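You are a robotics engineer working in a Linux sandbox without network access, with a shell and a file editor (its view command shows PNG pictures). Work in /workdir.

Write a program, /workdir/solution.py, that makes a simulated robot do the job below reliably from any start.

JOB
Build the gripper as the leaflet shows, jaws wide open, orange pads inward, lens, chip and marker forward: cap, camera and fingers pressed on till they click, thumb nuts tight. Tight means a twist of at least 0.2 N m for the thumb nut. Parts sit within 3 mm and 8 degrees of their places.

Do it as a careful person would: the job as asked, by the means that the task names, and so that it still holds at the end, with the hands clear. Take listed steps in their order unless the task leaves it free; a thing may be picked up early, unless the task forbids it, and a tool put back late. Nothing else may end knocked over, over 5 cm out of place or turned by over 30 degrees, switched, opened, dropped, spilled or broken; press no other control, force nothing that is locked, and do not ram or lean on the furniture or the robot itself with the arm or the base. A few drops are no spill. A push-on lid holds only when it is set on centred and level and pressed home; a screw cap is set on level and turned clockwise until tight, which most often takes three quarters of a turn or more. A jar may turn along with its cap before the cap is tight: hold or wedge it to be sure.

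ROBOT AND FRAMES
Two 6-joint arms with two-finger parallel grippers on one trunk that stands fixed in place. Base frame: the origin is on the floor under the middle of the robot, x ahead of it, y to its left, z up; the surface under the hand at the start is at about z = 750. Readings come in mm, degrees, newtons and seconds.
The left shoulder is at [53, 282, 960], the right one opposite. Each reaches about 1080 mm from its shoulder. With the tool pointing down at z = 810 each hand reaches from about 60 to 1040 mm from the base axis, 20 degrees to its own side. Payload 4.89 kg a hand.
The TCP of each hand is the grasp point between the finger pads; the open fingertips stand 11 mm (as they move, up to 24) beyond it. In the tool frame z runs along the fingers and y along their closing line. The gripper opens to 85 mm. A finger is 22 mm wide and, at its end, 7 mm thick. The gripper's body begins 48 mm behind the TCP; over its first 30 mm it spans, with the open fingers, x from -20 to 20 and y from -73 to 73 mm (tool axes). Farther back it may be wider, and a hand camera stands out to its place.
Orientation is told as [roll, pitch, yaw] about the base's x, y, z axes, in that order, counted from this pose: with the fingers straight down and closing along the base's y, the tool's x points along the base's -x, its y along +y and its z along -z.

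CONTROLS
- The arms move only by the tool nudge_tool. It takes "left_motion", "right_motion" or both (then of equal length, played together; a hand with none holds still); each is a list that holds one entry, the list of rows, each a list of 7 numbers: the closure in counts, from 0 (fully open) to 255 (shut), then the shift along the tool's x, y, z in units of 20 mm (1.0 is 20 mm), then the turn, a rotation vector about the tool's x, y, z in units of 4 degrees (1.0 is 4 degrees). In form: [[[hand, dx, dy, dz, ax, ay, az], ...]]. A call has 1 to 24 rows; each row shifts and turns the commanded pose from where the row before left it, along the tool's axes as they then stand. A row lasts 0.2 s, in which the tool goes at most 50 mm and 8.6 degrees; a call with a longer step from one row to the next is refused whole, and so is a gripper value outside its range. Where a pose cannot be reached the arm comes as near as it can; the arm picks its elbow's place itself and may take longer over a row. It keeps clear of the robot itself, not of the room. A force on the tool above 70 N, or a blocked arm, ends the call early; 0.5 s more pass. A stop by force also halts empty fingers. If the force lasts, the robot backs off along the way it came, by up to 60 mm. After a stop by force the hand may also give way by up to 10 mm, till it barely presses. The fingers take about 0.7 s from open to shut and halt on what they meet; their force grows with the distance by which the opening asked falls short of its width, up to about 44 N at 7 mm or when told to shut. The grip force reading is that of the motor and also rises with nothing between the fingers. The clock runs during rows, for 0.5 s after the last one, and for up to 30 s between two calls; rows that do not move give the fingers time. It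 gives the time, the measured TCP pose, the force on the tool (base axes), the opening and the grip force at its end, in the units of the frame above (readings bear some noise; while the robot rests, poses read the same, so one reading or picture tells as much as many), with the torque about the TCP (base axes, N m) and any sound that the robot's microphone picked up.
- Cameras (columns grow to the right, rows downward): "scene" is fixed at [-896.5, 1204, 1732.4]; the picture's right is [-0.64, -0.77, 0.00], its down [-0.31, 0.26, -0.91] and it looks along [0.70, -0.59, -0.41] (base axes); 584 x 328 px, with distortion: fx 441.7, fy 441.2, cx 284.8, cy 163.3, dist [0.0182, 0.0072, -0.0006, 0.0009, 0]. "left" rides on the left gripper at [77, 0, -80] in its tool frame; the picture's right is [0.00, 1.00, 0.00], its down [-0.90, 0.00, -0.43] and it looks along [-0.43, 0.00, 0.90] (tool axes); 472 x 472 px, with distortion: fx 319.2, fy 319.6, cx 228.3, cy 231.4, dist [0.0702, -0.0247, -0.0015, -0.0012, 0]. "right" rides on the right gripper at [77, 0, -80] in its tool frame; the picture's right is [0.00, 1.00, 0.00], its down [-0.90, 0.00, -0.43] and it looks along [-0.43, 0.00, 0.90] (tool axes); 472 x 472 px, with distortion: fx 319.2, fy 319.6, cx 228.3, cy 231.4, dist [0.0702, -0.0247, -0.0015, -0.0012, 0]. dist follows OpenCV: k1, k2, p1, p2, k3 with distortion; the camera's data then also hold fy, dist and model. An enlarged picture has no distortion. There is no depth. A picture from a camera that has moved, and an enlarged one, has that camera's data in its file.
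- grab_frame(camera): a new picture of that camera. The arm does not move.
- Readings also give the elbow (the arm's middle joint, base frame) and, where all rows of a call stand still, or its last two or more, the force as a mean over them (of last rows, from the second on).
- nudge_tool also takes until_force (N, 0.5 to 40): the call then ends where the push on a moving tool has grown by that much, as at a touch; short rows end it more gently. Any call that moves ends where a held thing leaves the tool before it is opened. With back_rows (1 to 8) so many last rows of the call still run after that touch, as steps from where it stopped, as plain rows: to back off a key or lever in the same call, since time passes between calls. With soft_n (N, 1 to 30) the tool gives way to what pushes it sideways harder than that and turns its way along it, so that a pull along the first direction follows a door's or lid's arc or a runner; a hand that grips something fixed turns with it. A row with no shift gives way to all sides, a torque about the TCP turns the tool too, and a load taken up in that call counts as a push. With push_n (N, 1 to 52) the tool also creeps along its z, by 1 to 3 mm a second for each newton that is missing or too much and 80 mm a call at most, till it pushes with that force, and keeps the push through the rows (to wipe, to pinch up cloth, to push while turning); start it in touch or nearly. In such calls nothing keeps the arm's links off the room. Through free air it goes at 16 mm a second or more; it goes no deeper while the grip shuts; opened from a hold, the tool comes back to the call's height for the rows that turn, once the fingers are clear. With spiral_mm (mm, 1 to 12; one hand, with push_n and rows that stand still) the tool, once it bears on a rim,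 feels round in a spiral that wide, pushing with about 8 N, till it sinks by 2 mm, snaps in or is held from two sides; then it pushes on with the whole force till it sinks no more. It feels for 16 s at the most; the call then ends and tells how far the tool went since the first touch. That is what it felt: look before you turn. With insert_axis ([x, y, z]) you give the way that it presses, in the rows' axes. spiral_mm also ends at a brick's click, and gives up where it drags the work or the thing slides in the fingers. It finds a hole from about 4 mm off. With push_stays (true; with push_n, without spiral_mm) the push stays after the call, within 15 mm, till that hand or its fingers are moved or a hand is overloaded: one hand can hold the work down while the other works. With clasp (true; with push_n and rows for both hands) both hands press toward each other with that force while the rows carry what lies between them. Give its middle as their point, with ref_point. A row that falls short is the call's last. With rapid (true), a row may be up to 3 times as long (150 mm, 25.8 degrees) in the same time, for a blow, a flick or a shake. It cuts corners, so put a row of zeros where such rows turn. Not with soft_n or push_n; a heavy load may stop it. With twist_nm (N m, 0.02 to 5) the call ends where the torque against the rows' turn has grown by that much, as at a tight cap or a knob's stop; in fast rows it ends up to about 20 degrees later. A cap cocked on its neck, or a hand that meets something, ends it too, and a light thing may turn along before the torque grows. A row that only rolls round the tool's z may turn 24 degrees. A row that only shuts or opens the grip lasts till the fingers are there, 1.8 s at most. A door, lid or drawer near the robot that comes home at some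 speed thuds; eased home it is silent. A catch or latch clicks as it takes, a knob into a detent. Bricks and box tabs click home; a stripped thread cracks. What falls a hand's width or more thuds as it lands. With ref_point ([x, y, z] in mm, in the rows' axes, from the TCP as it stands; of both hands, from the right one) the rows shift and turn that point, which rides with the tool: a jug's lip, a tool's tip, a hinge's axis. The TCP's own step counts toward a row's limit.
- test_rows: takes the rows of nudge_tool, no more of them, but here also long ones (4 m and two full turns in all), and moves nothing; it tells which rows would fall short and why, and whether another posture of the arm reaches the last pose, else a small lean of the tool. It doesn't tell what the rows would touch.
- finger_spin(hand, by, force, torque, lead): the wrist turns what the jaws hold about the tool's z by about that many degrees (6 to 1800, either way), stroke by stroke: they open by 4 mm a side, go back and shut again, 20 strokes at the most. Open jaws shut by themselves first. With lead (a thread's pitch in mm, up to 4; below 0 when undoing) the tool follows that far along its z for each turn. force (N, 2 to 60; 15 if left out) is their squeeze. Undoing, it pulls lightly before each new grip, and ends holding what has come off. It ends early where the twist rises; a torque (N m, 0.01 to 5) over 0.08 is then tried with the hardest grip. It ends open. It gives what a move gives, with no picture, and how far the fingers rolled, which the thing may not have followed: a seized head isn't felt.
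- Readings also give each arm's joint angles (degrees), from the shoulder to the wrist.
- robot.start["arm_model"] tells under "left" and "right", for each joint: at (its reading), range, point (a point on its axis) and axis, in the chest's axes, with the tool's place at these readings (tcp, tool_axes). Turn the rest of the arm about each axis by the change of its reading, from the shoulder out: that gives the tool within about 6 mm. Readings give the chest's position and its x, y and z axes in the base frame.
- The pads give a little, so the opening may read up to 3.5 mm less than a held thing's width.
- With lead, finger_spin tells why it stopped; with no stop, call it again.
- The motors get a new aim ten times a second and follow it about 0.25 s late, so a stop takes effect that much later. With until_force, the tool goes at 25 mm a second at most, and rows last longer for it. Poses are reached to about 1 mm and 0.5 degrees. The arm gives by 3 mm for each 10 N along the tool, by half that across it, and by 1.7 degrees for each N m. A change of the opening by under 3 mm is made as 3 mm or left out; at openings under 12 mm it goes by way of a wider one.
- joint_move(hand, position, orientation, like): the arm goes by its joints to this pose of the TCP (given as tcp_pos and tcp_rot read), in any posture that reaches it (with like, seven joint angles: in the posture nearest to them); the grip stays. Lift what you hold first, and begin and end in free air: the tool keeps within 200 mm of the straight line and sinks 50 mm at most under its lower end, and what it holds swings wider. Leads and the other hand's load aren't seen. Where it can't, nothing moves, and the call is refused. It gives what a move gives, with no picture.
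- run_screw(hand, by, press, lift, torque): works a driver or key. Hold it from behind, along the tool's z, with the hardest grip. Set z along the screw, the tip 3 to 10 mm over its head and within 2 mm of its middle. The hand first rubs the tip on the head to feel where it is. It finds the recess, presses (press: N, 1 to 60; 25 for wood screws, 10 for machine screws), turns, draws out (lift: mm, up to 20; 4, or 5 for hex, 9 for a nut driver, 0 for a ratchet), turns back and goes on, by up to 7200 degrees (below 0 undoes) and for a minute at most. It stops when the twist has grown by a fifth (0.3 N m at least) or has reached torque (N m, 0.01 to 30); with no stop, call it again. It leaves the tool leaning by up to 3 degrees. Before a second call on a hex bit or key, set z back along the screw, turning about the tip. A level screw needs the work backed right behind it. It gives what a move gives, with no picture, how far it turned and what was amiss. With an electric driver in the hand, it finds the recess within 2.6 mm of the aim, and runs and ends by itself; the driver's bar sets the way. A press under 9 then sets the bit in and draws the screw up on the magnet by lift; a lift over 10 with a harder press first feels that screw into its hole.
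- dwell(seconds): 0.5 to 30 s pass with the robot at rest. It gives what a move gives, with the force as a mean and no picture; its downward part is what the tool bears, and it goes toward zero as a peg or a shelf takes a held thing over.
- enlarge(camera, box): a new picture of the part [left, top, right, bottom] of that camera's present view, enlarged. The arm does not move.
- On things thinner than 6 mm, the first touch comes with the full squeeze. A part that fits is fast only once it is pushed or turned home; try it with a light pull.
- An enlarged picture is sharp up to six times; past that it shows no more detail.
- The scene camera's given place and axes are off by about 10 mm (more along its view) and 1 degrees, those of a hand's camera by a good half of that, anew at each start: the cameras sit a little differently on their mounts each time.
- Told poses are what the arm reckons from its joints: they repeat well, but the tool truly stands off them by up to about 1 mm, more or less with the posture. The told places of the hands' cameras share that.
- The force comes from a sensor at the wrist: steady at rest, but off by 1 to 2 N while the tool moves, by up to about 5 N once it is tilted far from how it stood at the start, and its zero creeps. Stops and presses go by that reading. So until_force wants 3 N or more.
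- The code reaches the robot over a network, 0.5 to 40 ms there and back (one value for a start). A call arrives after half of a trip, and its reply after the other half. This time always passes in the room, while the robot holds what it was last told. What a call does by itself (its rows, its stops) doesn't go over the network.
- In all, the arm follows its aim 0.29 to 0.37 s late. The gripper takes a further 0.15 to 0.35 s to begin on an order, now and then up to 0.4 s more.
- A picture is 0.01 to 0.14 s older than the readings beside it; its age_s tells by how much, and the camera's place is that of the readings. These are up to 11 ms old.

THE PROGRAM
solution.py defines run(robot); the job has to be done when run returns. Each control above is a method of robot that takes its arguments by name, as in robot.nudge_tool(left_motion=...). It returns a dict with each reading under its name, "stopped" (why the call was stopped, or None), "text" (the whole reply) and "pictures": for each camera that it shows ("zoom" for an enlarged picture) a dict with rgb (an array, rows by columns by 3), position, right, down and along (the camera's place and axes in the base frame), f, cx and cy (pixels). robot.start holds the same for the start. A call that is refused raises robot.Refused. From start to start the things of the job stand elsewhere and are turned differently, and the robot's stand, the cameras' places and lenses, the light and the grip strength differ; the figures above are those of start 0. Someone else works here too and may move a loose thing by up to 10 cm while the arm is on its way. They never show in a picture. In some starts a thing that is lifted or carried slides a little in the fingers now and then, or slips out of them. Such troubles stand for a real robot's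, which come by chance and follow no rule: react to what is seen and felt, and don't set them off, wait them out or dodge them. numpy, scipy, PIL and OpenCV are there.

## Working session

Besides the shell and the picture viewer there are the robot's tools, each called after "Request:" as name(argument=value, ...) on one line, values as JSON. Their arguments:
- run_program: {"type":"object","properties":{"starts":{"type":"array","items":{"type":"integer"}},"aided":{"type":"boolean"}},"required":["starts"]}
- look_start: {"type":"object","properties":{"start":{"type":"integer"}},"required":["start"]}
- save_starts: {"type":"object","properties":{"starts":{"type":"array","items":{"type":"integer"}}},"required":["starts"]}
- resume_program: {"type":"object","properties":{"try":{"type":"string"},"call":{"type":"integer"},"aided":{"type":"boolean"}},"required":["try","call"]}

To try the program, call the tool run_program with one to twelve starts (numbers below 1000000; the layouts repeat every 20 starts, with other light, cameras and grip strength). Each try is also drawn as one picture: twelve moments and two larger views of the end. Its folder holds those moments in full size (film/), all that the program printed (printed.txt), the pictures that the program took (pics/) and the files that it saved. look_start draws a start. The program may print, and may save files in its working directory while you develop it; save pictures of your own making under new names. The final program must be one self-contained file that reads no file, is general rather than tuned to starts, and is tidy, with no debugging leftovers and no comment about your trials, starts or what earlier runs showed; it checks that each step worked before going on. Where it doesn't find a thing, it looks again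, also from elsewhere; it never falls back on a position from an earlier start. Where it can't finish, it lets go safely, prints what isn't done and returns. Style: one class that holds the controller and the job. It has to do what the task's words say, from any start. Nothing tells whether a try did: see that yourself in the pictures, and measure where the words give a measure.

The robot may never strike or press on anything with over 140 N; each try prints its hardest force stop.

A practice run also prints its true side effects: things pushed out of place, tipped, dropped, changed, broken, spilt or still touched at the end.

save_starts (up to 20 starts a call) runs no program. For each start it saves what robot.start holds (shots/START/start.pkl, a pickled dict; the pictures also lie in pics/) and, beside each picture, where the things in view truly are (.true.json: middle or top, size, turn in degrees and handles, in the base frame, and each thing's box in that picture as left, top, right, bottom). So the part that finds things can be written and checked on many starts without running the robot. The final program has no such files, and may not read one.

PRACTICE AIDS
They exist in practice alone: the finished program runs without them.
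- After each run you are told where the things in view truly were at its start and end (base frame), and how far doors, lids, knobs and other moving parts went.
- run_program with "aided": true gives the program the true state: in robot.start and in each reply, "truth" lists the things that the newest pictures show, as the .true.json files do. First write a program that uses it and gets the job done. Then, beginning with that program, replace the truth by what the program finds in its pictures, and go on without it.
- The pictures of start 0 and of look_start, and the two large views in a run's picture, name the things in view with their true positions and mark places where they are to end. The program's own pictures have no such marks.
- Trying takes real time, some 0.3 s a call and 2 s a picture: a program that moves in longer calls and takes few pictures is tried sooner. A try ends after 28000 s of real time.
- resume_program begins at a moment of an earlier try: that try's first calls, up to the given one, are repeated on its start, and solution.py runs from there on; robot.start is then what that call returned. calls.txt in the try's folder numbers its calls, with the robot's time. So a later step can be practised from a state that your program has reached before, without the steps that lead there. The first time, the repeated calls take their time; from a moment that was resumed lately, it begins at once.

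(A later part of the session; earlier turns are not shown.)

```bash
cd /workdir && sed -n 250,470p src/e_job.py; cat dev/rec.py dev/h_steps.py dev/build.py dev/ed.py dev/vn.py
```

```text
        raise RuntimeError('no grasp of the %s is free' % part.name)

    # -------------------------------------------------------------- handling

    def pick(self, hand, part, plan):
        """Grips a part as planned, after a last look at it, and lifts it."""
        arm, grasp, was = self.arms[hand], plan.grasp, part.place
        self.travel(hand, drawn_back(plan.pick.tool, 45))
        view = self.look(hand, middle_of(part), max(35, part.form.radius + 10))
        hiders = [other for other in self.things(part) if other.name != 'mat']
        fit = appraised([view], part.name, was, (1.2, 0.6, 0.3, 0.2), hiders, trust=(1.5, 1.5, 0.1, 0.5, 0.5, 1.5))
        self.note('pregrasp', round(fit.merit, 2), change(was, fit.place, part.form.middle), views=[view], items=[fit])
        if fit.merit < 0.2:
            raise RuntimeError('the %s has been moved' % part.name)
        tool = pose(middle_of(fit) - middle_of(part)) @ plan.pick.tool
        self.set_jaws(hand, plan.pick.opening)
        self.move(hand, drawn_back(tool, 25), rest=0)
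        if not self.move(hand, tool, pace=5, until_force=6):
            off = gap(self.tool(hand), tool)[0]
            self.note('  descent stopped', off)
            if off > 2.5:
                self.move(hand, drawn_back(tool, 45))
                raise RuntimeError('the fingers met something on their way to the %s' % part.name)
        self.set_jaws(hand, grasp.width - 8)
        self.note('  grip', self.width(hand), grasp.width, self.reply[hand + '_finger_force'], self.reply[hand + '_ft_force'])
        if not -4 < self.width(hand) - grasp.width < 2.5:
            self.set_jaws(hand, plan.pick.opening)
            self.move(hand, drawn_back(tool, 45))
            raise RuntimeError('the fingers missed the %s' % part.name)
        self.loose = [other for other in self.loose if other is not part]
        arm.load = Record(name=part.name, form=part.form, place=inverse(grasp.tool), width=self.width(hand),
                          origin=Record(tool=tool, opening=plan.pick.opening))
        self.carry(hand, lifted(arm.aim, 35), pace=15)

    def carry(self, hand, *goals, **options):
        """A move with a part in the hand that has to arrive."""
        if not self.move(hand, *goals, **options):
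            raise RuntimeError('the %s was stopped or lost on its way' % self.arms[hand].load.name)

    def see_load(self, hand, view):
        """Puts right where the part sits in the hand, from a picture."""
        load = self.arms[hand].load
        fit = appraised([view], load.name, view.tool @ load.place, (2, 1.2, 0.6, 0.3, 0.2), self.things(), play=0.01,
                        trust=(2, 0.4, 0.6, 0.8, 4, 0.8), frame=view.tool, limit=600)
        self.note('  load', round(fit.merit, 2), change(load.place, inverse(view.tool) @ fit.place, load.form.middle), views=[view], items=[fit])
        if fit.merit < 0.15:
            raise RuntimeError('the %s is not where it was gripped' % load.name)
        load.place = inverse(view.tool) @ fit.place
        return fit

    def let_go(self, hand, opening):
        """Opens the fingers a little and draws them back; the part that they held, where it was left."""
        arm = self.arms[hand]
        part = Record(name=arm.load.name, form=arm.load.form, place=self.tool(hand) @ arm.load.place, merit=1, handled=True)
        self.set_jaws(hand, opening)
        arm.load = None
        self.move(hand, drawn_back(arm.aim, 15), drawn_back(arm.aim, 50), pace=15)
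        return part

    def put_down(self, hand, put):
        arm = self.arms[hand]
        goal = put.tool @ arm.load.place
        self.travel(hand, lifted(put.tool, 30))
        self.see_load(hand, self.look(hand, apply(self.tool(hand) @ arm.load.place, arm.load.form.middle), arm.load.form.radius + 15))
        tool = nearest(arm.load.name, goal, put.tool @ arm.load.place) @ inverse(arm.load.place)
        self.move(hand, lifted(tool, 18), pace=10, rest=0)
        self.move(hand, lifted(tool, 4), pace=5, until_force=5, rest=0) and self.move(hand, lifted(tool, -6), pace=2, until_force=3, rest=0)
        self.note('  put', change(tool, self.tool(hand)), self.reply['stopped'], self.reply[hand + '_ft_force'])
        self.loose.append(self.let_go(hand, put.opening))

    def see_carrier(self, views, todo, hiders):
        """Puts right the places of the body and of the part that carries a seat, from pictures."""
        first = self.built['body'] if todo is not PARKING else self.named('stand')[0]
        others = [thing for thing in self.things(first) if thing.name != 'mat'] + hiders
        fit = refine(views, first.form, first.place, (1.5, 0.8, 0.4, 0.2), others, trust=(2, 2, 0.5, 0.15, 0.15, 0.5), play=0.05, limit=2500)
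        self.note('  base', round(fit.score, 2), change(first.place, fit.place, (0, 0, 50)), views=views, items=[Record(form=first.form, place=fit.place)])
        if fit.score < 0.3:
            raise RuntimeError('the %s is not where it was' % first.name)
        moved = fit.place @ inverse(first.place)
        for thing in [first] if todo is PARKING else self.built.values():
            thing.place = moved @ thing.place
        carrier = self.built.get(todo.carrier, first)
        if carrier is not first:
            others = [thing for thing in self.things(carrier) if thing.name != 'mat'] + hiders
            fit = refine(views, carrier.form, carrier.place, (1.5, 1, 0.6, 0.3, 0.2), others, trust=(1.5, 1.5, 0.1, 0.3, 0.3, 1.5), play=0.05, limit=1200)
            self.note('  carrier', round(fit.score, 2), change(carrier.place, fit.place), views=views, items=[Record(form=carrier.form, place=fit.place)])
            carrier.place = fit.place

    def line_up(self, hand, todo, height):
        """Brings the held part to a height straight over its seat; the tool's pose with the part in the seat."""
        load = self.arms[hand].load
        for _ in range(3):
            held = Record(name=load.name, form=load.form, place=self.tool(hand) @ load.place)
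            view = self.look(hand, (middle_of(held) + self.seat(todo)[:3, 3]) / 2, max(55, load.form.radius + 20))
            self.see_carrier([view], todo, [held])
            held = self.see_load(hand, view)
            seats = [nearest(load.name, seat, held.place) for seat in self.seats(todo)]
            home = lifted(min(seats, key=lambda seat: gap(seat, held.place)[1]), -todo.early) @ inverse(load.place)
            self.note('  correct', change(view.tool, lifted(home, height)))
            self.carry(hand, lifted(home, height), pace=5, until_force=8)
            if max(gap(view.tool, lifted(home, height))) < 2.5:
                break
        return home

    def push(self, hand, force, rows, **options):
        """Presses straight down for some rows."""
        self.play(hand, [self.arms[hand].aim] * rows, push_n=force, **options)

    def lower_in(self, hand, todo, put):
        """Sets the held part into its seat, as far as it goes lightly; the tool's pose with the part fully home."""
        arm = self.arms[hand]
        hover = todo.entry + 6
        start = lifted(put.tool, hover - todo.early)
        self.travel(hand, next((lifted(start, up) for up in range(10, 90, 10) if self.free(hand, lifted(start, up), 10)), lifted(start, 90)))
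        self.carry(hand, start, pace=6, until_force=6)
        for attempt in range(4):
            home = self.line_up(hand, todo, hover)
            self.move(hand, lifted(home, todo.early or -2), pace=3, until_force=6, rest=0)
            self.note('  down', round(self.tool(hand)[2, 3] - home[2, 3], 2), bool(self.reply['stopped']), self.reply[hand + '_ft_force'])
            if self.holds(hand) and self.tool(hand)[2, 3] - home[2, 3] > todo.short + 1.5:
                self.push(hand, 10, 3, spiral_mm=2.5, insert_axis=(-UP @ arm.aim[:3, :3]).tolist())
                self.note('  spiral', change(home, self.tool(hand)), self.reply['stopped'], self.reply.get('heard'), self.reply[hand + '_ft_force'])
            if not self.holds(hand):
                raise RuntimeError('the %s slipped out of the fingers' % todo.label)
            if self.tool(hand)[2, 3] - home[2, 3] < todo.short + 2:
                return home
            self.carry(hand, lifted(home, hover), pace=6)
        raise RuntimeError('the %s does not go in' % todo.label)

    def press_home(self, hand):
        """Presses the held part down, harder and harder, until it clicks."""
        self.set_jaws(hand, 0)
        for force in 15, 22, 30, 38, 45:
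            if not self.clicked:
                self.push(hand, force, 5)
                self.note('  press', force, self.tool(hand)[2, 3], self.reply['stopped'], self.reply[hand + '_ft_force'], self.reply.get('heard'))
        self.push(hand, 2, 6)
        self.note('  eased', self.tool(hand)[2, 3], self.reply[hand + '_ft_force'])

    def screw_down(self, hand, home):
        """Turns the held nut down its stud, stroke by stroke, until it stands the twist that counts as tight."""
        arm, width, running = self.arms[hand], self.arms[hand].load.width, True
        for stroke in range(20):
            room = 155 - self.posture(hand, arm.aim)[0]
            if room < 100 or not running:
                self.set_jaws(hand, width + 8)
                self.roll(hand, room - 310)
                self.set_jaws(hand, width - 8 if running else 0)
                room = 310
            before, was = self.reply[hand + '_moment'][2], self.posture(hand, arm.aim)[0]
            if running:
                running = self.roll(hand, room, push_n=4, twist_nm=0.12) and self.tool(hand)[2, 3] > home[2, 3] - 1.5
                self.note('  run', self.posture(hand, arm.aim)[0] - was, change(home, self.tool(hand))[:3], self.reply['stopped'], before, self.reply[hand + '_moment'], self.reply[hand + '_ft_force'], self.width(hand))
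            else:
                tight = not self.roll(hand, 95, 4, twist_nm=0.28)
                self.note('  tighten', self.posture(hand, arm.aim)[0] - was, change(home, self.tool(hand))[:3], self.reply['stopped'], before, self.reply[hand + '_moment'], self.reply[hand + '_ft_force'], self.reply[hand + '_finger_force'], self.reply.get('heard'))
                if tight:
                    return
                running = abs(self.reply[hand + '_moment'][2] - before) < 0.06
        raise RuntimeError('the nut does not get tight')

    def insert(self, hand, todo, put):
        self.clicked = False
        home = self.lower_in(hand, todo, put)
        if todo.click:
            self.press_home(hand)
        if todo.name == 'nut':
            self.screw_down(hand, home)
        return self.let_go(hand, put.opening)

    def holds(self, hand):
        load = self.arms[hand].load
        return load is not None and self.width(hand) > load.width - min(4, load.width / 2)

    def recover(self):
        """Frees the hands after a trouble: what one still holds goes back to where it was taken."""
        for hand, arm in self.arms.items():
            if arm.load:
                self.play(hand, [arm.aim] * 5)
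                self.move(hand, lifted(arm.aim, 30), pace=10)
                self.note('  recover', self.width(hand), arm.load.width)
                if self.holds(hand):
                    self.put_down(hand, arm.load.origin)
                else:
                    self.note('DROPPED', arm.load.name, arm.aim[:3, 3])
                    arm.load = None
                    self.set_jaws(hand, 85)
                    self.take_stock(self.scan())

    def install(self, todo):
        for attempt in range(8):
            try:
                part, hand = self.locate(todo.name)
                plan = self.plan(hand, part, todo)
                self.note('plan', hand, plan.todo and plan.todo.label, 'cost', plan.grasp.cost, plan.pick.cost, plan.put.cost, 'tilt', tilt_of(plan.pick.tool), tilt_of(plan.put.tool), 'w', plan.grasp.width, plan.pick.opening)
                self.pick(hand, part, plan)
                if not plan.todo:
                    self.put_down(hand, plan.put)
                    continue
                part = self.insert(hand, plan.todo, plan.put)
                if plan.todo is PARKING:
                    self.loose.append(part)
                    continue
                part.place = nearest(part.name, self.seat(todo), part.place)
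                self.built[todo.label] = part
                self.check(hand, todo)
                return
            except RuntimeError as trouble:
                self.note('TROUBLE', trouble)
                self.recover()
        raise LookupError('the %s could not be put in' % todo.label)

    def check(self, hand, todo):
        part = self.built[todo.label]
        views = self.close_views(hand, middle_of(part), max(55, part.form.radius + 20))
        self.see_carrier(views, todo, [])
        fit = appraised(views, part.name, part.place, (2, 1.2, 0.6, 0.3, 0.2), [t for t in self.things(part) if t.name != 'mat'], trust=(3, 4), play=0.1, limit=1000)
        seat = nearest(part.name, self.seat(todo), fit.place)
        body = self.built['body'].place
        self.note('CHECK', todo.label, round(fit.merit, 2), change(inverse(body) @ seat, inverse(body) @ fit.place, part.form.middle), views=views, items=[fit])
        part.place = seat
import pickle, time, traceback, os
class Rec:
    """records all replies for offline replay"""
    def __init__(s,robot):
        s._r=robot; s.start=robot.start; s.Refused=robot.Refused; s.f=open('calls.pkl','wb'); s.n=0; s.tag=None; s.truth=robot.start.get('truth'); s._put('start',{},robot.start); s.clock=0
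    def _put(s,name,kw,r):
        r=dict(r); pics={}
        for k,p in (r.get('pictures') or {}).items():
            p=dict(p); p['rgb']=cv2.imencode('.png',p['rgb'])[1]; pics[k]=p
        r['pictures']=pics; pickle.dump((name,kw,r,s.tag),s.f); s.f.flush()
    def __getattr__(s,name):
        def f(**kw):
            r=getattr(s._r,name)(**kw); s.n+=1; s._put(name,kw,r); s.clock=r.get('clock',s.clock)
            if r.get('truth') is not None: s.truth=r['truth']
            if r.get('stopped') and 'until_force' not in kw: log('   STOP',name,r['stopped'])
            return r
        return f
LOG=open('log.txt','w'); NOTES=open('notes.pkl','wb')
np.set_printoptions(precision=2,suppress=True,linewidth=200)
def log(*a): print(*a,file=LOG,flush=True)
def fmt(x):
    if isinstance(x,np.ndarray) and x.shape==(6,): return str(x*[1,1,1,57.3,57.3,57.3]).replace('  ',' ')
    if isinstance(x,(float,np.floating)): return '%.2f'%x
    if isinstance(x,list): return '['+' '.join(map(fmt,x))+']'
    return str(x).replace('\n',' | ')
NN=[0]
def note(self,*a,views=None,items=None):
    tag=''
    if views:
        NN[0]+=1; tag='#%d'%NN[0]
        pickle.dump((NN[0],fmt(a[0]),[dict(n=v.n,pose=v.pose,tool=v.tool,white=v.white,jaws=[j.place for j in v.hiders]) for v in views],
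             [(next((n for n in list(HOLDS)+['body','stand','mat'] if kind(n).form is i.form),None),i.place) for i in items],
             [(t.name,t.place) for t in self.things() if t.name in HOLDS or t.name in('body','stand','mat')]),NOTES); NOTES.flush()
    log('%d/%.0f'%(self.robot.n,self.robot.clock),*map(fmt,a),tag)
Assembler.note=note
_look=Assembler.look
def look(self,*a,**k):
    v=_look(self,*a,**k); v.n=self.robot.n; return v
Assembler.look=look
FORMS={}
def forms():
    if not FORMS:
        FORMS.update({n:kind(n).form for n in list(HOLDS)+['body','stand','mat']}); FORMS['rails']=rails_shape()
    return FORMS
class PK(pickle.Pickler):
    def persistent_id(s,o):
        if isinstance(o,Record): return next((n for n,f in forms().items() if f is o),None)
class UPK(pickle.Unpickler):
    def persistent_load(s,n): return forms()[n]
def snapshot(A):
    d={k:v for k,v in A.__dict__.items() if k not in('robot',)}; d['reply']={k:v for k,v in A.reply.items() if k!='pictures'}
    d['arms']={h:Record(**{**a.__dict__,'lens':{**a.lens,'rgb':np.zeros((472,0,0))}}) for h,a in A.arms.items()}
    with open('state_%d.pkl'%A.robot.n,'wb') as f: PK(f).dump(d)
_locate=Assembler.locate
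def locate(self,*a,**k):
    snapshot(self); log('@%d'%self.robot.n); return _locate(self,*a,**k)
Assembler.locate=locate
ONLY=()
def run(robot):
    R=Rec(robot); A=Assembler(R)
    try:
        A.prepare(0)
        for t in A.things(): log('  ',t.name,fmt(getattr(t,'merit',0.)),middle_of(t).round(),fmt(angle(t.place[:3,2],UP)),t.form.corners.max(0).round() if t.name=='leaflet' else '')
        for todo in STEPS:
            if ONLY and todo.name not in ONLY: continue
            log('=====',todo.label,R.n,R.clock,'cpu %.0f'%time.process_time())
            try: A.install(todo)
            except (LookupError,RuntimeError): log(traceback.format_exc()[-500:]); break
    except Exception:
        log(traceback.format_exc()[-900:])
    print('done',R.clock)
import sys,glob
src=''.join(open(f).read() for f in sorted(glob.glob('/workdir/src/*.py')))
open('/workdir/dev/sol.py','w').write(src)
for h in sys.argv[1:]: src+='\n\n'+open('/workdir/dev/'+h+'.py').read()
open('/workdir/solution.py','w').write(src)
compile(src,'solution.py','exec')
class Ed:
    def __init__(s,p): s.p='/workdir/'+p; s.s=open(s.p).read()
    def rep(s,a,b):
        assert s.s.count(a)==1,(s.s.count(a),a)
        s.s=s.s.replace(a,b); s.save()
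    def fn(s,name,text):
        """replace a whole function or method"""
        import re
        m=re.search(r'^( *)def %s\('%name,s.s,re.M); ind=m.group(1); a=m.start()
        e=re.compile(r'\n+(?= {0,%d}\S)'%len(ind)).search(s.s,m.end())
        b=e.start() if e else len(s.s)
        s.s=s.s[:a]+text.strip('\n')+(s.s[b:] if e else '\n'); s.save()
    def save(s): open(s.p,'w').write(s.s)
from tools import *
from cl import mk
def notes(run):
    if 'runs/' not in run: run=sorted(glob.glob('/workdir/runs/*'+run))[-1]
    C=calls(run,False); out={}
    with open(run+'/notes.pkl','rb') as f:
        while True:
            try: n,what,V,items,things=pickle.load(f)
            except Exception: break
            out[n]=(what,V,items,things)
    def get(n):
        what,V,items,things=out[n]; R=lambda L:[Record(name=a,form=kind(a).form,place=p) for a,p in L]
        return Record(what=what,views=[mk(C,d) for d in V],items=R(items),things=R([t for t in things if t[0]!='mat']),mats=R([t for t in things if t[0]=='mat']))
    return get
def crop(v,form,place,size=300,pad=1.3,g=.6,hiders=()):
    c=project(v,apply(place,form.middle)); s=v.f/np.linalg.norm(v.pose[:3,3]-apply(place,form.middle)); r=min(max(form.radius,25)*s*pad,250); k=size/(2*r)
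    A=np.array([[k,0,size/2-k*c[0]],[0,k,size/2-k*c[1]]]); im=cv2.warpAffine(gam(v.rgb,g).astype(np.uint8),A,(size,size),flags=cv2.INTER_CUBIC)
    e=edge_steps(v,form,place,1,hiders,700)
    if e:
        for u,w in e.pixels@A[:,:2].T+A[:,2]: cv2.circle(im,(int(u*16),int(w*16)),11,(255,0,0),-1,cv2.LINE_AA,4)
    return im
if __name__=='__main__':
    ims=[];L=[]; cache={}
    for a in sys.argv[1:]:
        run,*ns=a.split(':'); run=run.replace('_','_start') if '_' in run else 'start'+run; g=cache.get(run) or cache.setdefault(run,notes(run))
        for n in ns:
            N=g(int(n)); it=N.items[0]
            for v in N.views: ims.append(crop(v,it.form,it.place,330,hiders=[t for t in N.things if np.abs(t.place-it.place).max()>3 or t.name!=it.name])); L.append('%s #%s %s'%(run[-3:],n,N.what))
    sm(ims,'pics/a.png',min(6,len(ims)),330,L)
```

```bash
cd /workdir && cat dev/stat.py && python3 dev/stat.py 016 | cut -c1-200 | head -90; ls runs | tail -12
```

```text
import sys,re,glob,numpy as np
run=sys.argv[1]
for f in sorted(glob.glob('/workdir/runs/%s_*/log.txt'%run)):
    k=f.split('start')[1].split('/')[0]; step=''
    for l in open(f):
        l=l.rstrip()
        if l.startswith('====='): step=' '.join(l.split()[1:-4])
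        m=re.search(r' (load|CHECK [a-z ]+?|base|carrier|pregrasp) (\d\.\d\d) \[([^\]]*)\]',l)
        if m:
            s=float(m[2]); v=np.array(m[3].split(),float); t=m[1].split()[0]
            lim={'load':(.4,2,3),'CHECK':(.45,1.2,2),'base':(.55,1.2,.6),'carrier':(.5,1.2,1.5),'pregrasp':(.45,1.5,2)}[t]
            if s<lim[0] or np.linalg.norm(v[:3])>lim[1] or np.linalg.norm(v[3:])>lim[2]: print(k,step,'|',l[:120])
200 motor | 95/155 CHECK motor 0.56 [ 0.54 -0.27 1.05 -1.89 -0.69 -0.54] #6
200 front cover | 264/395   base 0.54 [-0.01 0.04 0.19 -0.05 0.05 0.03] #45
200 front cover | 264/395 CHECK front cover 0.64 [-0.17 0.  0.56 -2.31 0.03 -0.58] #46
200 rear cover | 291/430   base 0.52 [-0.  0.31 0.23 -0.02 0.03 -0.15] #51
200 cap | 309/460   load 0.60 [-0.82 0.32 0.58 0.17 3.3 -0. ] #57
200 marker tile | 500/818 CHECK marker tile 0.56 [-0.13 -0.43 1.19 0.53 0.81 -0.23] #84
200 driver card | 517/844   base 0.72 [-0.67 1.18 0.01 0.01 0.03 0.06] #87
200 camera | 565/907   base 0.00 [ 0. 0. 0. -0. 0. 0.] #96
200 camera | 591/943   base 0.00 [ 0. 0. 0. -0. 0. 0.] #100
200 camera | 617/979   base 0.00 [ 0. 0. 0. -0. 0. 0.] #104
200 camera | 643/1015   base 0.00 [ 0. 0. 0. -0. 0. 0.] #108
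200 camera | 669/1051   base 0.00 [ 0. 0. 0. -0. 0. 0.] #112
200 camera | 695/1087   base 0.00 [ 0. 0. 0. -0. 0. 0.] #116
200 camera | 721/1123   base 0.00 [ 0. 0. 0. -0. 0. 0.] #120
201 front cover | 258/384 CHECK front cover 0.68 [-0.47 -0.44 0.21 -2.1 -0.23 -0.1 ] #44
201 cap | 304/457   carrier 0.75 [-0.  0.14 -0.01 -0.01 0.  1.54] #54
201 cap | 317/475   carrier 0.62 [ 0.96 -1.04 -0.08 -0.02 -0.01 -1.81] #57
201 cap | 317/475 CHECK cap 0.78 [ 0.57 -1.09 -0.09 1.17 0.24 0. ] #58
201 camera | 536/884   base 0.86 [ 0.94 -0.99 0.01 0.02 -0.  0.02] #88
201 camera | 541/896   base 0.94 [-0.5  1.71 -0.04 -0.  0.  0.07] #90
201 camera | 546/917   base 0.66 [ 0.3 -1.97 0.  0.03 0.  0.03] #92
201 camera | 551/936   base 0.19 [-1.25 0.81 -0.02 0.  -0.  -0.05] #94
201 camera | 577/976   base 0.30 [-1.2  0.89 -0.02 -0.  -0.01 -0.02] #98
201 camera | 603/1017   base 0.27 [-1.43 0.21 -0.01 -0.  -0.01 0.01] #102
201 camera | 629/1057   base 0.33 [-1.32 -0.47 0.01 -0.01 -0.  -0.01] #106
201 left finger | 730/1208   load 0.66 [ 2.59 -0.2  0.85 0.64 -0.67 0.27] #118
202 motor | 77/136 pregrasp 0.03 [ 0.13 0.39 0.  -0.05 0.01 0.24] #2
203 front cover | 259/392 CHECK front cover 0.73 [-0.29 0.11 0.34 -2.26 0.16 0.03] #44
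204 rear roller | 140/228   load 0.46 [-0.75 -0.21 -0.46 0.07 3.83 -0. ] #16
205 left finger | 718/1157   carrier 0.83 [-1.14 -0.38 0.02 0.06 -0.04 -0.82] #106
206 motor | 96/159 CHECK motor 0.57 [ 0.46 -0.51 -0.99 0.17 0.44 -0.05] #6
206 front cover | 261/400 CHECK front cover 0.76 [-0.19 0.29 0.07 2.62 0.16 -0.11] #44
206 cap | 306/466   load 0.61 [-0.42 0.41 0.11 0.23 -3.23 0.06] #55
206 cap | 321/483 CHECK cap 0.76 [ 0.02 1.34 -0.14 -0.83 0.24 -0.01] #61
206 left finger | 651/1043   load 0.37 [-0.2  0.34 -0.02 0.31 -0.17 0.28] #104
207 motor | 95/158 CHECK motor 0.55 [ 0.14 -0.15 -0.57 -0.62 1.22 -1.48] #6
207 front cover | 258/376 CHECK front cover 0.73 [ 0.09 0.4  0.19 2.05 -0.1 -0.16] #44
207 rear cover | 267/390 pregrasp 0.02 [ 0.11 -0.39 -0.  -0.03 0.02 -0.83] #46
207 cap | 372/540   load 0.66 [-0.54 0.12 0.05 0.18 -3.61 0.02] #61
207 camera | 590/936   base 0.84 [-0.85 0.67 -0.01 -0.02 0.01 -0.6 ] #94
208 motor | 95/161 CHECK motor 0.56 [ 0.44 -0.06 -0.21 0.78 -0.6  1.94] #6
208 rear roller | 257/399   load 0.32 [ 0.02 0.01 -0.04 0.04 1.7  0.06] #27
208 rear roller | 286/445 pregrasp 0.61 [-1.82 0.08 -0.03 0.02 0.07 -0.17] #31
208 rear roller | 301/470 pregrasp 0.57 [-1.82 0.09 -0.05 0.01 0.22 0.12] #33
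015_start101
015_start109
016_start200
016_start201
016_start202
016_start203
016_start204
016_start205
016_start206
016_start207
016_start208
016_start209
```

```bash
cd /workdir && awk '/===== front nut/,/===== marker/' runs/016_start207/log.txt | cut -c1-220; grep -h tighten runs/016_start20*/log.txt | cut -c1-230
```

```text
===== front nut 387 556.3 cpu 91
@387
394/564 inspect nut [0.80 0.80 0.80 0.80] [0.26 0.26] [543.33 232.5  759.02] 0.79 floor 0.91 #68
394/564 plan left front nut cost 0.16 0.00 0.07 tilt 0.00 0.09 w 26.60 37.60 
396/567 pregrasp 0.78 [-0.19 -0.24 0.  0.04 0.06 0.15] #69
400/574   grip 26.50 26.60 26.30 [0.20 0.60 0.60] 
404/579   base 0.68 [ 0.18 -0.09 0.08 -0.03 -0.06 -0.07] #70
404/579   load 0.60 [ 0.76 0.2  0.43 -0.08 0.87 -0.03] #71
404/579   correct [ 0.34 -0.3  0.39 -1.07 -0.16 -0. ] 
406/582   down 6.21 True [-0.40 0.20 1.00] 
407/584   run 115.10 [-0.07  0.21  5.71] None 0.01 [0.08 0.06 0.03] [-2.00 2.30 2.70] 26.50 
411/594   run 310.30 [0.13 0.31 3.11] None 0.00 [0.13 0.12 0.05] [-2.80 2.40 3.50] 26.50 
415/605   run 310.14 [0.73 0.11 0.11] None 0.00 [0.09 0.08 0.03] [1.50 2.20 4.20] 26.80 
419/616   run 310.27 [ 0.63  0.21 -2.59] None 0.02 [0.10 0.00 0.04] [-0.10 2.60 4.90] 26.50 
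423/628   tighten 94.98 [-0.27 -0.29 -4.69] None 0.01 [0.13 0.21 0.04] [-2.20 1.90 1.10] 27.00 None 
424/631   run 215.44 [ 0.53  0.21 -5.29] None 0.04 [0.11 0.06 0.03] [0.00 3.50 4.40] 25.90 
428/643   tighten 94.95 [-0.57 -0.29 -5.39] None 0.03 [0.12 0.22 0.06] [-4.00 0.30 6.30] 26.80 None 
429/646   run 215.18 [ 0.23  0.11 -5.49] None 0.06 [0.02 0.00 0.05] [1.50 2.30 2.80] 26.50 
433/658   tighten 94.98 [-0.07 -0.19 -5.39] None 0.03 [0.10 0.18 0.04] [-2.20 1.90 4.00] 26.70 None 
434/661   run 215.21 [ 0.33  0.01 -5.39] None 0.04 [0.16 0.05 0.04] [-0.20 -0.10 3.30] 26.80 
438/674   tighten 95.03 [-0.27 -0.39 -5.39] None 0.03 [0.14 0.15 0.06] [-1.90 1.50 3.30] 27.20 None 
   STOP nudge_tool stopped in row 7 (left hand): the torque grew by the amount asked; the commanded pose is now the measured one
439/676   run 115.53 [ 0.13  0.31 -5.29] stopped in row 7 (left hand): the torque grew by the amount asked; the commanded pose is now the measured one 0.06 [-0.01 -0.04 -0.22] [-0.20 0.70 0.70] 25.90 
   STOP nudge_tool stopped in row 3 (left hand): the torque grew by the amount asked; the commanded pose is now the measured one
443/682   tighten 2.95 [ 0.03  0.11 -5.49] stopped in row 3 (left hand): the torque grew by the amount asked; the commanded pose is now the measured one 0.03 [0.00 -0.01 -0.19] [-0.60 0.00 0.40] 26.60 None 
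451/690   base 0.63 [-0.09 -0.59 0.2  0.1  0.02 0.09] #72
451/690 CHECK front nut 0.72 [ 0.02 -0.23 0.63 0.83 0.34 -0. ] #73
===== rear nut 451 690.1 cpu 94
@451
458/698 inspect nut [0.76 0.76 0.76 0.76] [0.25 0.25] [741.35 238.35 758.79] 0.90 floor 0.67 #74
458/698 plan left rear nut cost 0.16 0.00 0.09 tilt 0.00 0.02 w 26.60 37.60 
460/703 pregrasp 0.74 [ 0.06 0.41 -0.  -0.08 0.07 -0.17] #75
464/709   grip 26.50 26.60 26.40 [-0.20 0.10 0.10] 
468/714   base 0.75 [-0.76 0.13 -0.39 -0.05 -0.01 -0.06] #76
468/714   load 0.57 [-0.16 0.12 -0.09 0.47 0.39 0.03] #77
468/714   correct [-0.71 -0.25 -0.27 0.42 -0.13 0. ] 
470/716   down 6.33 True [0.30 0.40 0.50] 
471/719   run 199.71 [1.36 0.22 5.73] None 0.02 [-0.15 -0.11 0.03] [2.60 1.20 3.80] 26.50 
475/730   run 309.93 [-0.04  0.12  3.03] None -0.01 [-0.08 0.05 0.04] [-0.60 2.10 3.30] 26.50 
479/740   run 310.29 [0.36 0.22 0.03] None 0.00 [-0.14 -0.04 0.04] [-0.70 2.00 3.50] 26.80 
483/751   run 310.17 [ 0.56  0.02 -2.97] None 0.04 [-0.15 -0.05 0.04] [1.60 -0.80 2.60] 26.50 
487/763   tighten 95.04 [ 0.86  0.32 -4.67] None 0.02 [-0.03 0.05 0.06] [4.00 -1.60 2.10] 27.30 None 
488/766   run 215.36 [ 0.76  0.32 -4.57] None 0.06 [-0.24 -0.01 0.08] [2.90 -1.00 4.20] 25.90 
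492/778   tighten 94.92 [ 0.36  0.02 -4.77] None 0.00 [-0.04 0.06 0.03] [2.00 -1.40 3.90] 27.00 None 
493/782   run 215.54 [ 0.66  0.22 -4.77] None 0.03 [-0.13 -0.13 0.04] [1.70 -1.50 3.90] 25.90 
497/795   tighten 94.94 [ 0.16 -0.18 -4.77] None -0.02 [-0.07 0.12 0.09] [1.70 -1.70 4.10] 27.20 None 
501/807   tighten 94.97 [ 0.36  0.12 -4.77] None -0.02 [-0.03 0.06 0.04] [2.30 -1.40 3.80] 26.80 None 
505/817   tighten 94.99 [ 0.96  0.32 -4.67] None 0.04 [-0.02 0.07 0.04] [2.60 -1.50 4.50] 26.50 None 
   STOP nudge_tool stopped in row 9 (left hand): the torque grew by the amount asked; the commanded pose is now the measured one
506/820   run 170.41 [ 0.56 -0.18 -4.67] stopped in row 9 (left hand): the torque grew by the amount asked; the commanded pose is now the measured one 0.04 [-0.03 -0.03 -0.13] [0.80 -0.80 -0.20] 25.90 
   STOP nudge_tool stopped in row 4 (left hand): the torque grew by the amount asked; the commanded pose is now the measured one
510/828   tighten 11.24 [ 0.76  0.22 -4.47] stopped in row 4 (left hand): the torque grew by the amount asked; the commanded pose is now the measured one 0.04 [0.01 0.03 -0.08] [-0.10 0.40 -0.30] 26.70 None 
518/836   base 0.68 [ 0.36 -0.02 0.17 0.04 0.02 0.15] #78
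518/836 CHECK rear nut 0.72 [-0.01 -0.2  0.42 0.3  0.56 0. ] #79
===== marker tile 518 836.1 cpu 97
360/546   tighten 94.99 [ 0.51  0.33 -3.39] None 0.02 [-0.01 -0.01 0.03] [2.60 1.80 -1.00] 29.60 None 
365/560   tighten 95.02 [ 0.31  0.23 -4.99] None 0.03 [0.02 0.01 0.02] [0.50 -0.40 2.80] 30.00 None 
370/575   tighten 95.03 [-0.39  0.03 -4.99] None 0.02 [-0.06 -0.03 0.03] [-0.10 0.60 2.90] 30.20 None 
375/590   tighten 94.98 [-0.29 -0.07 -4.99] None -0.02 [0.06 0.02 0.03] [-0.50 0.80 4.90] 28.60 None 
380/598   tighten 9.66 [-0.19  0.53 -4.69] stopped in row 3 (left hand): the torque grew by the amount asked; the commanded pose is now the measured one -0.01 [0.00 0.04 -0.20] [0.80 -0.30 -0.70] 29.70 None 
445/712   tighten 95.00 [-0.21 -0.02 -5.55] None 0.01 [0.00 0.03 0.06] [0.20 0.20 -0.10] 29.70 None 
450/727   tighten 94.93 [ 0.19  0.18 -5.45] None 0.04 [-0.04 0.03 0.02] [-0.40 1.00 4.80] 29.30 None 
455/744   tighten 95.01 [-0.01  0.08 -5.55] None 0.01 [0.02 -0.01 0.03] [-0.20 0.40 2.70] 30.00 None 
460/759   tighten 94.93 [-0.01  0.08 -5.55] None -0.01 [0.02 -0.03 0.05] [-1.10 1.20 4.70] 29.30 None 
464/768   tighten 70.03 [-1.11 -1.62 -5.35] stopped in row 19 (left hand): the torque grew by the amount asked; the commanded pose is now the measured one -0.01 [0.02 -0.06 -0.17] [0.30 -0.10 1.50] 29.60 None 
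357/559   tighten 95.07 [ 0.36 -0.34 -4.71] None 0.02 [0.07 -0.08 0.04] [-0.40 -0.40 0.10] 25.60 None 
362/577   tighten 94.96 [ 0.46  0.16 -5.21] None 0.00 [0.01 -0.07 0.03] [-0.90 0.20 5.90] 26.10 None 
367/592   tighten 95.00 [ 0.46 -0.04 -5.31] None -0.01 [-0.05 -0.06 0.04] [-0.10 0.60 3.10] 25.70 None 
372/601   tighten 20.52 [ 0.36 -0.14 -5.11] stopped in row 6 (left hand): the torque grew by the amount asked; the commanded pose is now the measured one 0.00 [-0.04 -0.02 -0.24] [0.20 0.30 0.00] 25.70 None 
420/694   tighten 94.95 [ 0.97 -0.12 -4.73] None 0.03 [-0.07 -0.09 0.03] [-0.30 0.40 0.30] 26.10 None 
425/709   tighten 94.92 [ 0.97 -0.22 -4.83] None 0.01 [-0.07 -0.08 0.03] [-0.10 0.60 0.20] 25.70 None 
430/725   tighten 95.05 [ 0.37 -0.22 -5.23] None 0.01 [-0.12 -0.08 0.04] [-0.20 1.10 3.50] 25.60 None 
435/734   tighten 23.82 [ 0.37 -0.32 -5.03] stopped in row 7 (left hand): the torque grew by the amount asked; the commanded pose is now the measured one 0.02 [0.00 0.00 -0.24] [0.50 0.20 0.00] 26.00 None 
354/555   tighten 94.97 [ 0.62  0.28 -4.8 ] None -0.02 [-0.10 0.05 0.01] [1.40 -0.80 5.10] 27.10 None 
359/570   tighten 95.01 [ 0.42  0.28 -4.8 ] None -0.01 [-0.07 0.01 0.01] [4.20 -0.90 1.90] 27.20 None 
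364/586   tighten 94.96 [ 0.82  0.58 -4.8 ] None -0.05 [-0.06 0.05 0.01] [3.80 -0.10 4.50] 26.80 None 
368/597   tighten 95.00 [ 0.52  0.38 -4.8 ] None -0.05 [0.01 0.03 0.00] [1.40 -1.60 4.60] 27.10 None 
373/609   tighten 95.03 [-0.28 -0.02 -5.1 ] None 0.00 [0.04 0.14 0.04] [-2.40 -1.20 0.10] 26.70 None 
378/618   tighten 20.87 [ 0.12 -0.02 -4.6 ] stopped in row 7 (left hand): the torque grew by the amount asked; the commanded pose is now the measured one -0.03 [-0.09 0.03 -0.26] [0.00 0.80 0.40] 26.70 None 
426/713   tighten 95.00 [ 0.33 -0.29 -4.05] None 0.01 [-0.12 -0.10 0.02] [-0.50 0.90 0.20] 27.10 None 
431/730   tighten 94.97 [ 0.13 -0.19 -4.45] None -0.02 [-0.12 -0.11 0.02] [-0.50 1.10 3.50] 27.30 None 
436/746   tighten 95.11 [ 1.03  0.41 -4.55] None -0.01 [-0.12 -0.12 0.02] [1.70 2.40 3.00] 26.60 None 
441/755   tighten 27.78 [ 0.13 -0.29 -4.55] stopped in row 8 (left hand): the torque grew by the amount asked; the commanded pose is now the measured one -0.02 [-0.15 -0.08 -0.20] [-0.20 1.10 0.20] 26.70 None 
430/674   tighten 95.01 [-0.42  0.19 -4.29] None 0.01 [-0.05 -0.17 0.05] [-3.70 2.80 0.90] 28.50 None 
435/691   tighten 94.93 [-0.52 -0.41 -4.79] None 0.02 [0.07 0.18 0.13] [-5.20 1.50 6.80] 28.80 None 
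439/704   tighten 94.98 [-0.62 -0.11 -4.99] None 0.01 [0.02 0.14 0.13] [-5.60 1.70 7.00] 28.60 None 
443/717   tighten 94.98 [-0.72 -0.31 -4.89] None 0.01 [-0.15 0.16 0.09] [-5.10 2.50 6.30] 29.20 None 
447/729   tighten 95.01 [-0.52 -0.21 -4.69] None 0.00 [-0.05 -0.15 0.07] [-6.70 2.80 7.20] 28.60 None 
451/741   tighten 92.84 [-1.12 -0.51 -4.99] stopped in row 24 (left hand): the torque grew by the amount asked; the commanded pose is now the measured one 0.03 [-0.17 -0.07 -0.18] [-1.10 1.00 0.70] 28.70 None 
499/830   tighten 94.95 [ 0.74 -0.32 -4.5 ] None 0.05 [-0.09 -0.04 0.05] [-0.50 0.60 -0.10] 28.70 None 
504/846   tighten 95.00 [ 0.74 -0.32 -5.  ] None 0.01 [-0.07 -0.12 0.05] [2.90 0.30 2.70] 28.60 None 
509/857   tighten 95.07 [ 0.04 -0.42 -4.9 ] None 0.00 [-0.20 -0.11 0.04] [-3.20 -0.50 0.50] 29.30 None 
514/871   tighten 40.95 [ 0.64 -0.42 -4.8 ] stopped in row 12 (left hand): the torque grew by the amount asked; the commanded pose is now the measured one 0.04 [-0.10 -0.29 -0.27] [-1.70 1.00 3.00] 27.20 None 
361/566   tighten 94.97 [ 0.33 -0.04 -4.92] None 0.04 [-0.08 0.04 0.05] [0.20 0.40 -0.10] 44.00 None 
366/581   tighten 94.93 [ 0.33 -0.04 -4.82] None 0.01 [-0.11 0.00 0.06] [-1.00 1.20 5.50] 44.20 None 
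371/595   tighten 95.02 [ 0.13 -0.14 -4.72] None 0.02 [-0.20 -0.11 0.04] [-0.80 1.40 0.00] 43.80 None 
376/604   tighten 16.36 [ 0.33 -0.14 -4.62] stopped in row 5 (left hand): the torque grew by the amount asked; the commanded pose is now the measured one 0.02 [-0.03 0.05 -0.22] [-0.10 0.10 -0.40] 44.00 None 
424/698   tighten 94.95 [ 0.17 -0.22 -4.74] None 0.01 [-0.22 -0.03 0.06] [-0.20 1.30 0.20] 43.80 None 
429/714   tighten 95.01 [-0.03 -0.12 -4.94] None 0.02 [-0.02 -0.03 0.08] [-0.10 0.10 2.80] 44.30 None 
433/726   tighten 94.97 [ 0.17 -0.02 -4.74] None 0.03 [-0.13 -0.10 0.04] [-0.50 0.90 2.80] 43.60 None 
438/740   tighten 72.16 [ 0.17  0.08 -4.84] stopped in row 19 (left hand): the torque grew by the amount asked; the commanded pose is now the measured one 0.01 [-0.26 -0.11 -0.22] [0.50 1.00 1.30] 43.50 None 
423/628   tighten 94.98 [-0.27 -0.29 -4.69] None 0.01 [0.13 0.21 0.04] [-2.20 1.90 1.10] 27.00 None 
428/643   tighten 94.95 [-0.57 -0.29 -5.39] None 0.03 [0.12 0.22 0.06] [-4.00 0.30 6.30] 26.80 None 
433/658   tighten 94.98 [-0.07 -0.19 -5.39] None 0.03 [0.10 0.18 0.04] [-2.20 1.90 4.00] 26.70 None 
438/674   tighten 95.03 [-0.27 -0.39 -5.39] None 0.03 [0.14 0.15 0.06] [-1.90 1.50 3.30] 27.20 None 
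443/682   tighten 2.95 [ 0.03  0.11 -5.49] stopped in row 3 (left hand): the torque grew by the amount asked; the commanded pose is now the measured one 0.03 [0.00 -0.01 -0.19] [-0.60 0.00 0.40] 26.60 None 
487/763   tighten 95.04 [ 0.86  0.32 -4.67] None 0.02 [-0.03 0.05 0.06] [4.00 -1.60 2.10] 27.30 None 
492/778   tighten 94.92 [ 0.36  0.02 -4.77] None 0.00 [-0.04 0.06 0.03] [2.00 -1.40 3.90] 27.00 None 
497/795   tighten 94.94 [ 0.16 -0.18 -4.77] None -0.02 [-0.07 0.12 0.09] [1.70 -1.70 4.10] 27.20 None 
501/807   tighten 94.97 [ 0.36  0.12 -4.77] None -0.02 [-0.03 0.06 0.04] [2.30 -1.40 3.80] 26.80 None 
505/817   tighten 94.99 [ 0.96  0.32 -4.67] None 0.04 [-0.02 0.07 0.04] [2.60 -1.50 4.50] 26.50 None 
510/828   tighten 11.24 [ 0.76  0.22 -4.47] stopped in row 4 (left hand): the torque grew by the amount asked; the commanded pose is now the measured one 0.04 [0.01 0.03 -0.08] [-0.10 0.40 -0.30] 26.70 None 
```

```bash
cd /workdir && awk '/===== left finger /,/===== right finger /' runs/016_start201/log.txt | cut -c1-250 | head -60; awk '/===== camera/,/===== left finger /' runs/016_start201/log.txt | cut -c1-200 | tail -42
```

```text
===== left finger 665 1123.8 cpu 84
@665
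672/1131 inspect finger [0.70 0.25 0.24 0.70] [] [479.78 -87.92 761.47] 90.05 floor 0.27 #114
672/1131 plan right None cost 1.94 1.92 1.27 tilt 45.00 45.00 w 8 19 
674/1138 pregrasp 0.72 [-0.04 -0.35 -0.02 -0.09 0.11 -0.03] #115
678/1144   grip 7.90 8 25.70 [-0.70 -1.20 -1.00] 
   STOP nudge_tool stopped in row 4 (right hand): the held thing left the tool; the commanded pose is now the measured one
679/1145 TROUBLE the finger was stopped or lost on its way 
681/1148   recover 0.00 7.90 
681/1148 DROPPED finger [ 436.77 -154.35  842.14] 
@713
721/1190 inspect finger [0.67 0.67 0.31 0.67] [] [479.65 -87.61 761.05] 90.11 floor -0.08 #116
721/1190 plan right None cost 1.94 1.90 1.27 tilt 45.00 45.00 w 8 19 
723/1196 pregrasp 0.74 [-0.02 -0.39 -0.01 -0.14 -0.06 -0.11] #117
727/1202   grip 7.90 8 26.40 [-0.60 -1.50 -0.50] 
730/1208   load 0.66 [ 2.59 -0.2  0.85 0.64 -0.67 0.27] #118
733/1212   put [ 0.48 0.66 -1.4  0.01 0.13 -0.16] stopped in row 5 (right hand): the force on the tool changed by as much as was asked; the commanded pose now lies on the row's line, as far along as the tool got [-0.10 0.40 1.30] 
@735
742/1223 inspect finger [0.56 0.23 0.22 0.56] [] [ 529.83 -236.71  758.13] 0.14 floor 0.09 #119
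742/1223 plan right left finger cost 0.00 0.33 0.00 tilt 0.00 0.25 w 22 33 
744/1227 pregrasp 0.77 [ 0.07 -0.19 -0.02 0.23 0.18 -0.29] #120
748/1234   grip 22.00 22 25.90 [-0.50 -0.30 0.40] 
752/1240   base 0.74 [ 0.56 -0.16 -0.24 -0.  0.  0.07] #121
752/1240   carrier 0.77 [ 0.33 0.14 0.04 0.06 -0.04 -0.4 ] #122
752/1240   load 0.66 [ 0.27 0.01 0.06 -0.26 0.27 0.06] #123
752/1240   correct [ 0.66 0.2 -0.52 -0.05 -0.54 -0.35] 
754/1244   down 1.52 True [0.60 0.50 1.30] 
756/1247   press 15 867.54 None [-2.50 -1.80 14.00] None 
757/1248   press 22 866.54 None [-3.50 -3.40 20.70] snap 
758/1250   eased 866.74 [0.10 -0.10 3.10] 
766/1258   base 0.69 [-0.25 0.05 0.08 0.01 -0.03 -0.06] #124
766/1258   carrier 0.71 [ 0.11 0.42 0.08 0.1 -0.1  0.35] #125
766/1258 CHECK left finger 0.62 [-0.14 -0.03 -0.15 -0.03 0.1 -0.17] #126
===== right finger 766 1258.2 cpu 94
569/961 pregrasp 0.74 [-0.34 -0.87 -0.05 -0.12 0.04 -0.05] #97
573/968   grip 34.00 34 25.50 [0.00 -0.80 0.00] 
577/976   base 0.30 [-1.2  0.89 -0.02 -0.  -0.01 -0.02] #98
577/976 TROUBLE the stand is not where it was 
579/979   recover 34.00 34.00 
581/985   load 0.63 [-0.87 0.13 0.88 0.18 0.03 -0.32] #99
584/988   put [-0.31 -0.16 -0.14 -0.19 -0.12 0.05] stopped in row 5 (right hand): the force on the tool changed by as much as was asked; the commanded pose now lies on the row's line, as far along as 
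@586
593/999 inspect camera [0.72 0.58 0.25 0.72] [0.34 0.58 0.36] [ 562.34 -179.3   763.95] 81.53 floor -0.00 #100
593/999 plan right camera in its stand cost 0.00 0.67 1.80 tilt 29.03 49.63 w 34 45 
595/1002 pregrasp 0.79 [-0.1 -0.49 -0.02 -0.05 0.04 -0.04] #101
599/1009   grip 34.00 34 25.60 [-0.50 -1.20 0.20] 
603/1017   base 0.27 [-1.43 0.21 -0.01 -0.  -0.01 0.01] #102
603/1017 TROUBLE the stand is not where it was 
605/1020   recover 34.00 34.00 
607/1025   load 0.63 [-0.65 0.03 0.77 0.23 0.12 -0.12] #103
610/1029   put [ 0.55 -0.35 -0.28 -0.13 -0.08 -0.02] stopped in row 5 (right hand): the force on the tool changed by as much as was asked; the commanded pose now lies on the row's line, as far along a
@612
619/1039 inspect camera [0.71 0.71 0.57 0.71] [0.29 0.57 0.28] [ 562.63 -180.19  763.89] 81.54 floor -0.09 #104
619/1039 plan right camera in its stand cost 0.00 0.68 1.80 tilt 29.04 49.63 w 34 45 
621/1043 pregrasp 0.75 [-0.18 -0.7 -0.04 -0.17 -0.04 -0.01] #105
625/1049   grip 34.00 34 25.50 [-0.50 -1.10 -1.00] 
629/1057   base 0.33 [-1.32 -0.47 0.01 -0.01 -0.  -0.01] #106
629/1057   load 0.66 [-0.49 -0.02 0.48 0.3  0.14 -0.32] #107
629/1057   correct [-1.08 0.23 0.28 -0.2  0.3 -0.24] 
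631/1061   down 1.58 True [0.20 -1.40 0.30] 
632/1078   spiral [ 1.04 0.65 1.38 0.56 0.16 -1.13] None None [-1.20 1.00 4.20] 
@634
641/1090 inspect camera [0.61 0.53 0.31 0.61] [0.21 0.53 0.21] [ 687.51 -180.87  758.39] 0.21 floor 0.36 #108
641/1090 plan right camera cost 0.50 0.00 0.01 tilt 0.00 0.26 w 26 37 
643/1093 pregrasp 0.79 [ 0.23 -0.07 -0.01 0.18 -0.23 0.05] #109
647/1099   grip 25.90 26 24.60 [-0.30 0.40 0.40] 
651/1106   base 0.66 [-0.31 -0.32 -0.31 -0.  0.01 0. ] #110
651/1106   load 0.63 [-0.13 0.22 0.49 -0.26 -0.2 -0.19] #111
651/1106   correct [-0.15 -0.16 0.68 -0.23 -0.39 0.07] 
653/1110   down 0.70 True [0.20 0.80 0.80] 
655/1112   press 15 873.24 None [-1.20 0.50 14.60] None 
656/1114   press 22 872.34 None [-3.00 -0.40 22.70] snap 
657/1116   eased 872.34 [1.80 2.40 2.00] 
665/1124   base 0.65 [-0.28 0.27 0.09 -0.03 -0.01 -0.06] #112
665/1124 CHECK camera 0.56 [-0.11 -0.36 0.15 -0.34 0.32 0.36] #113
===== left finger 665 1123.8 cpu 84
```

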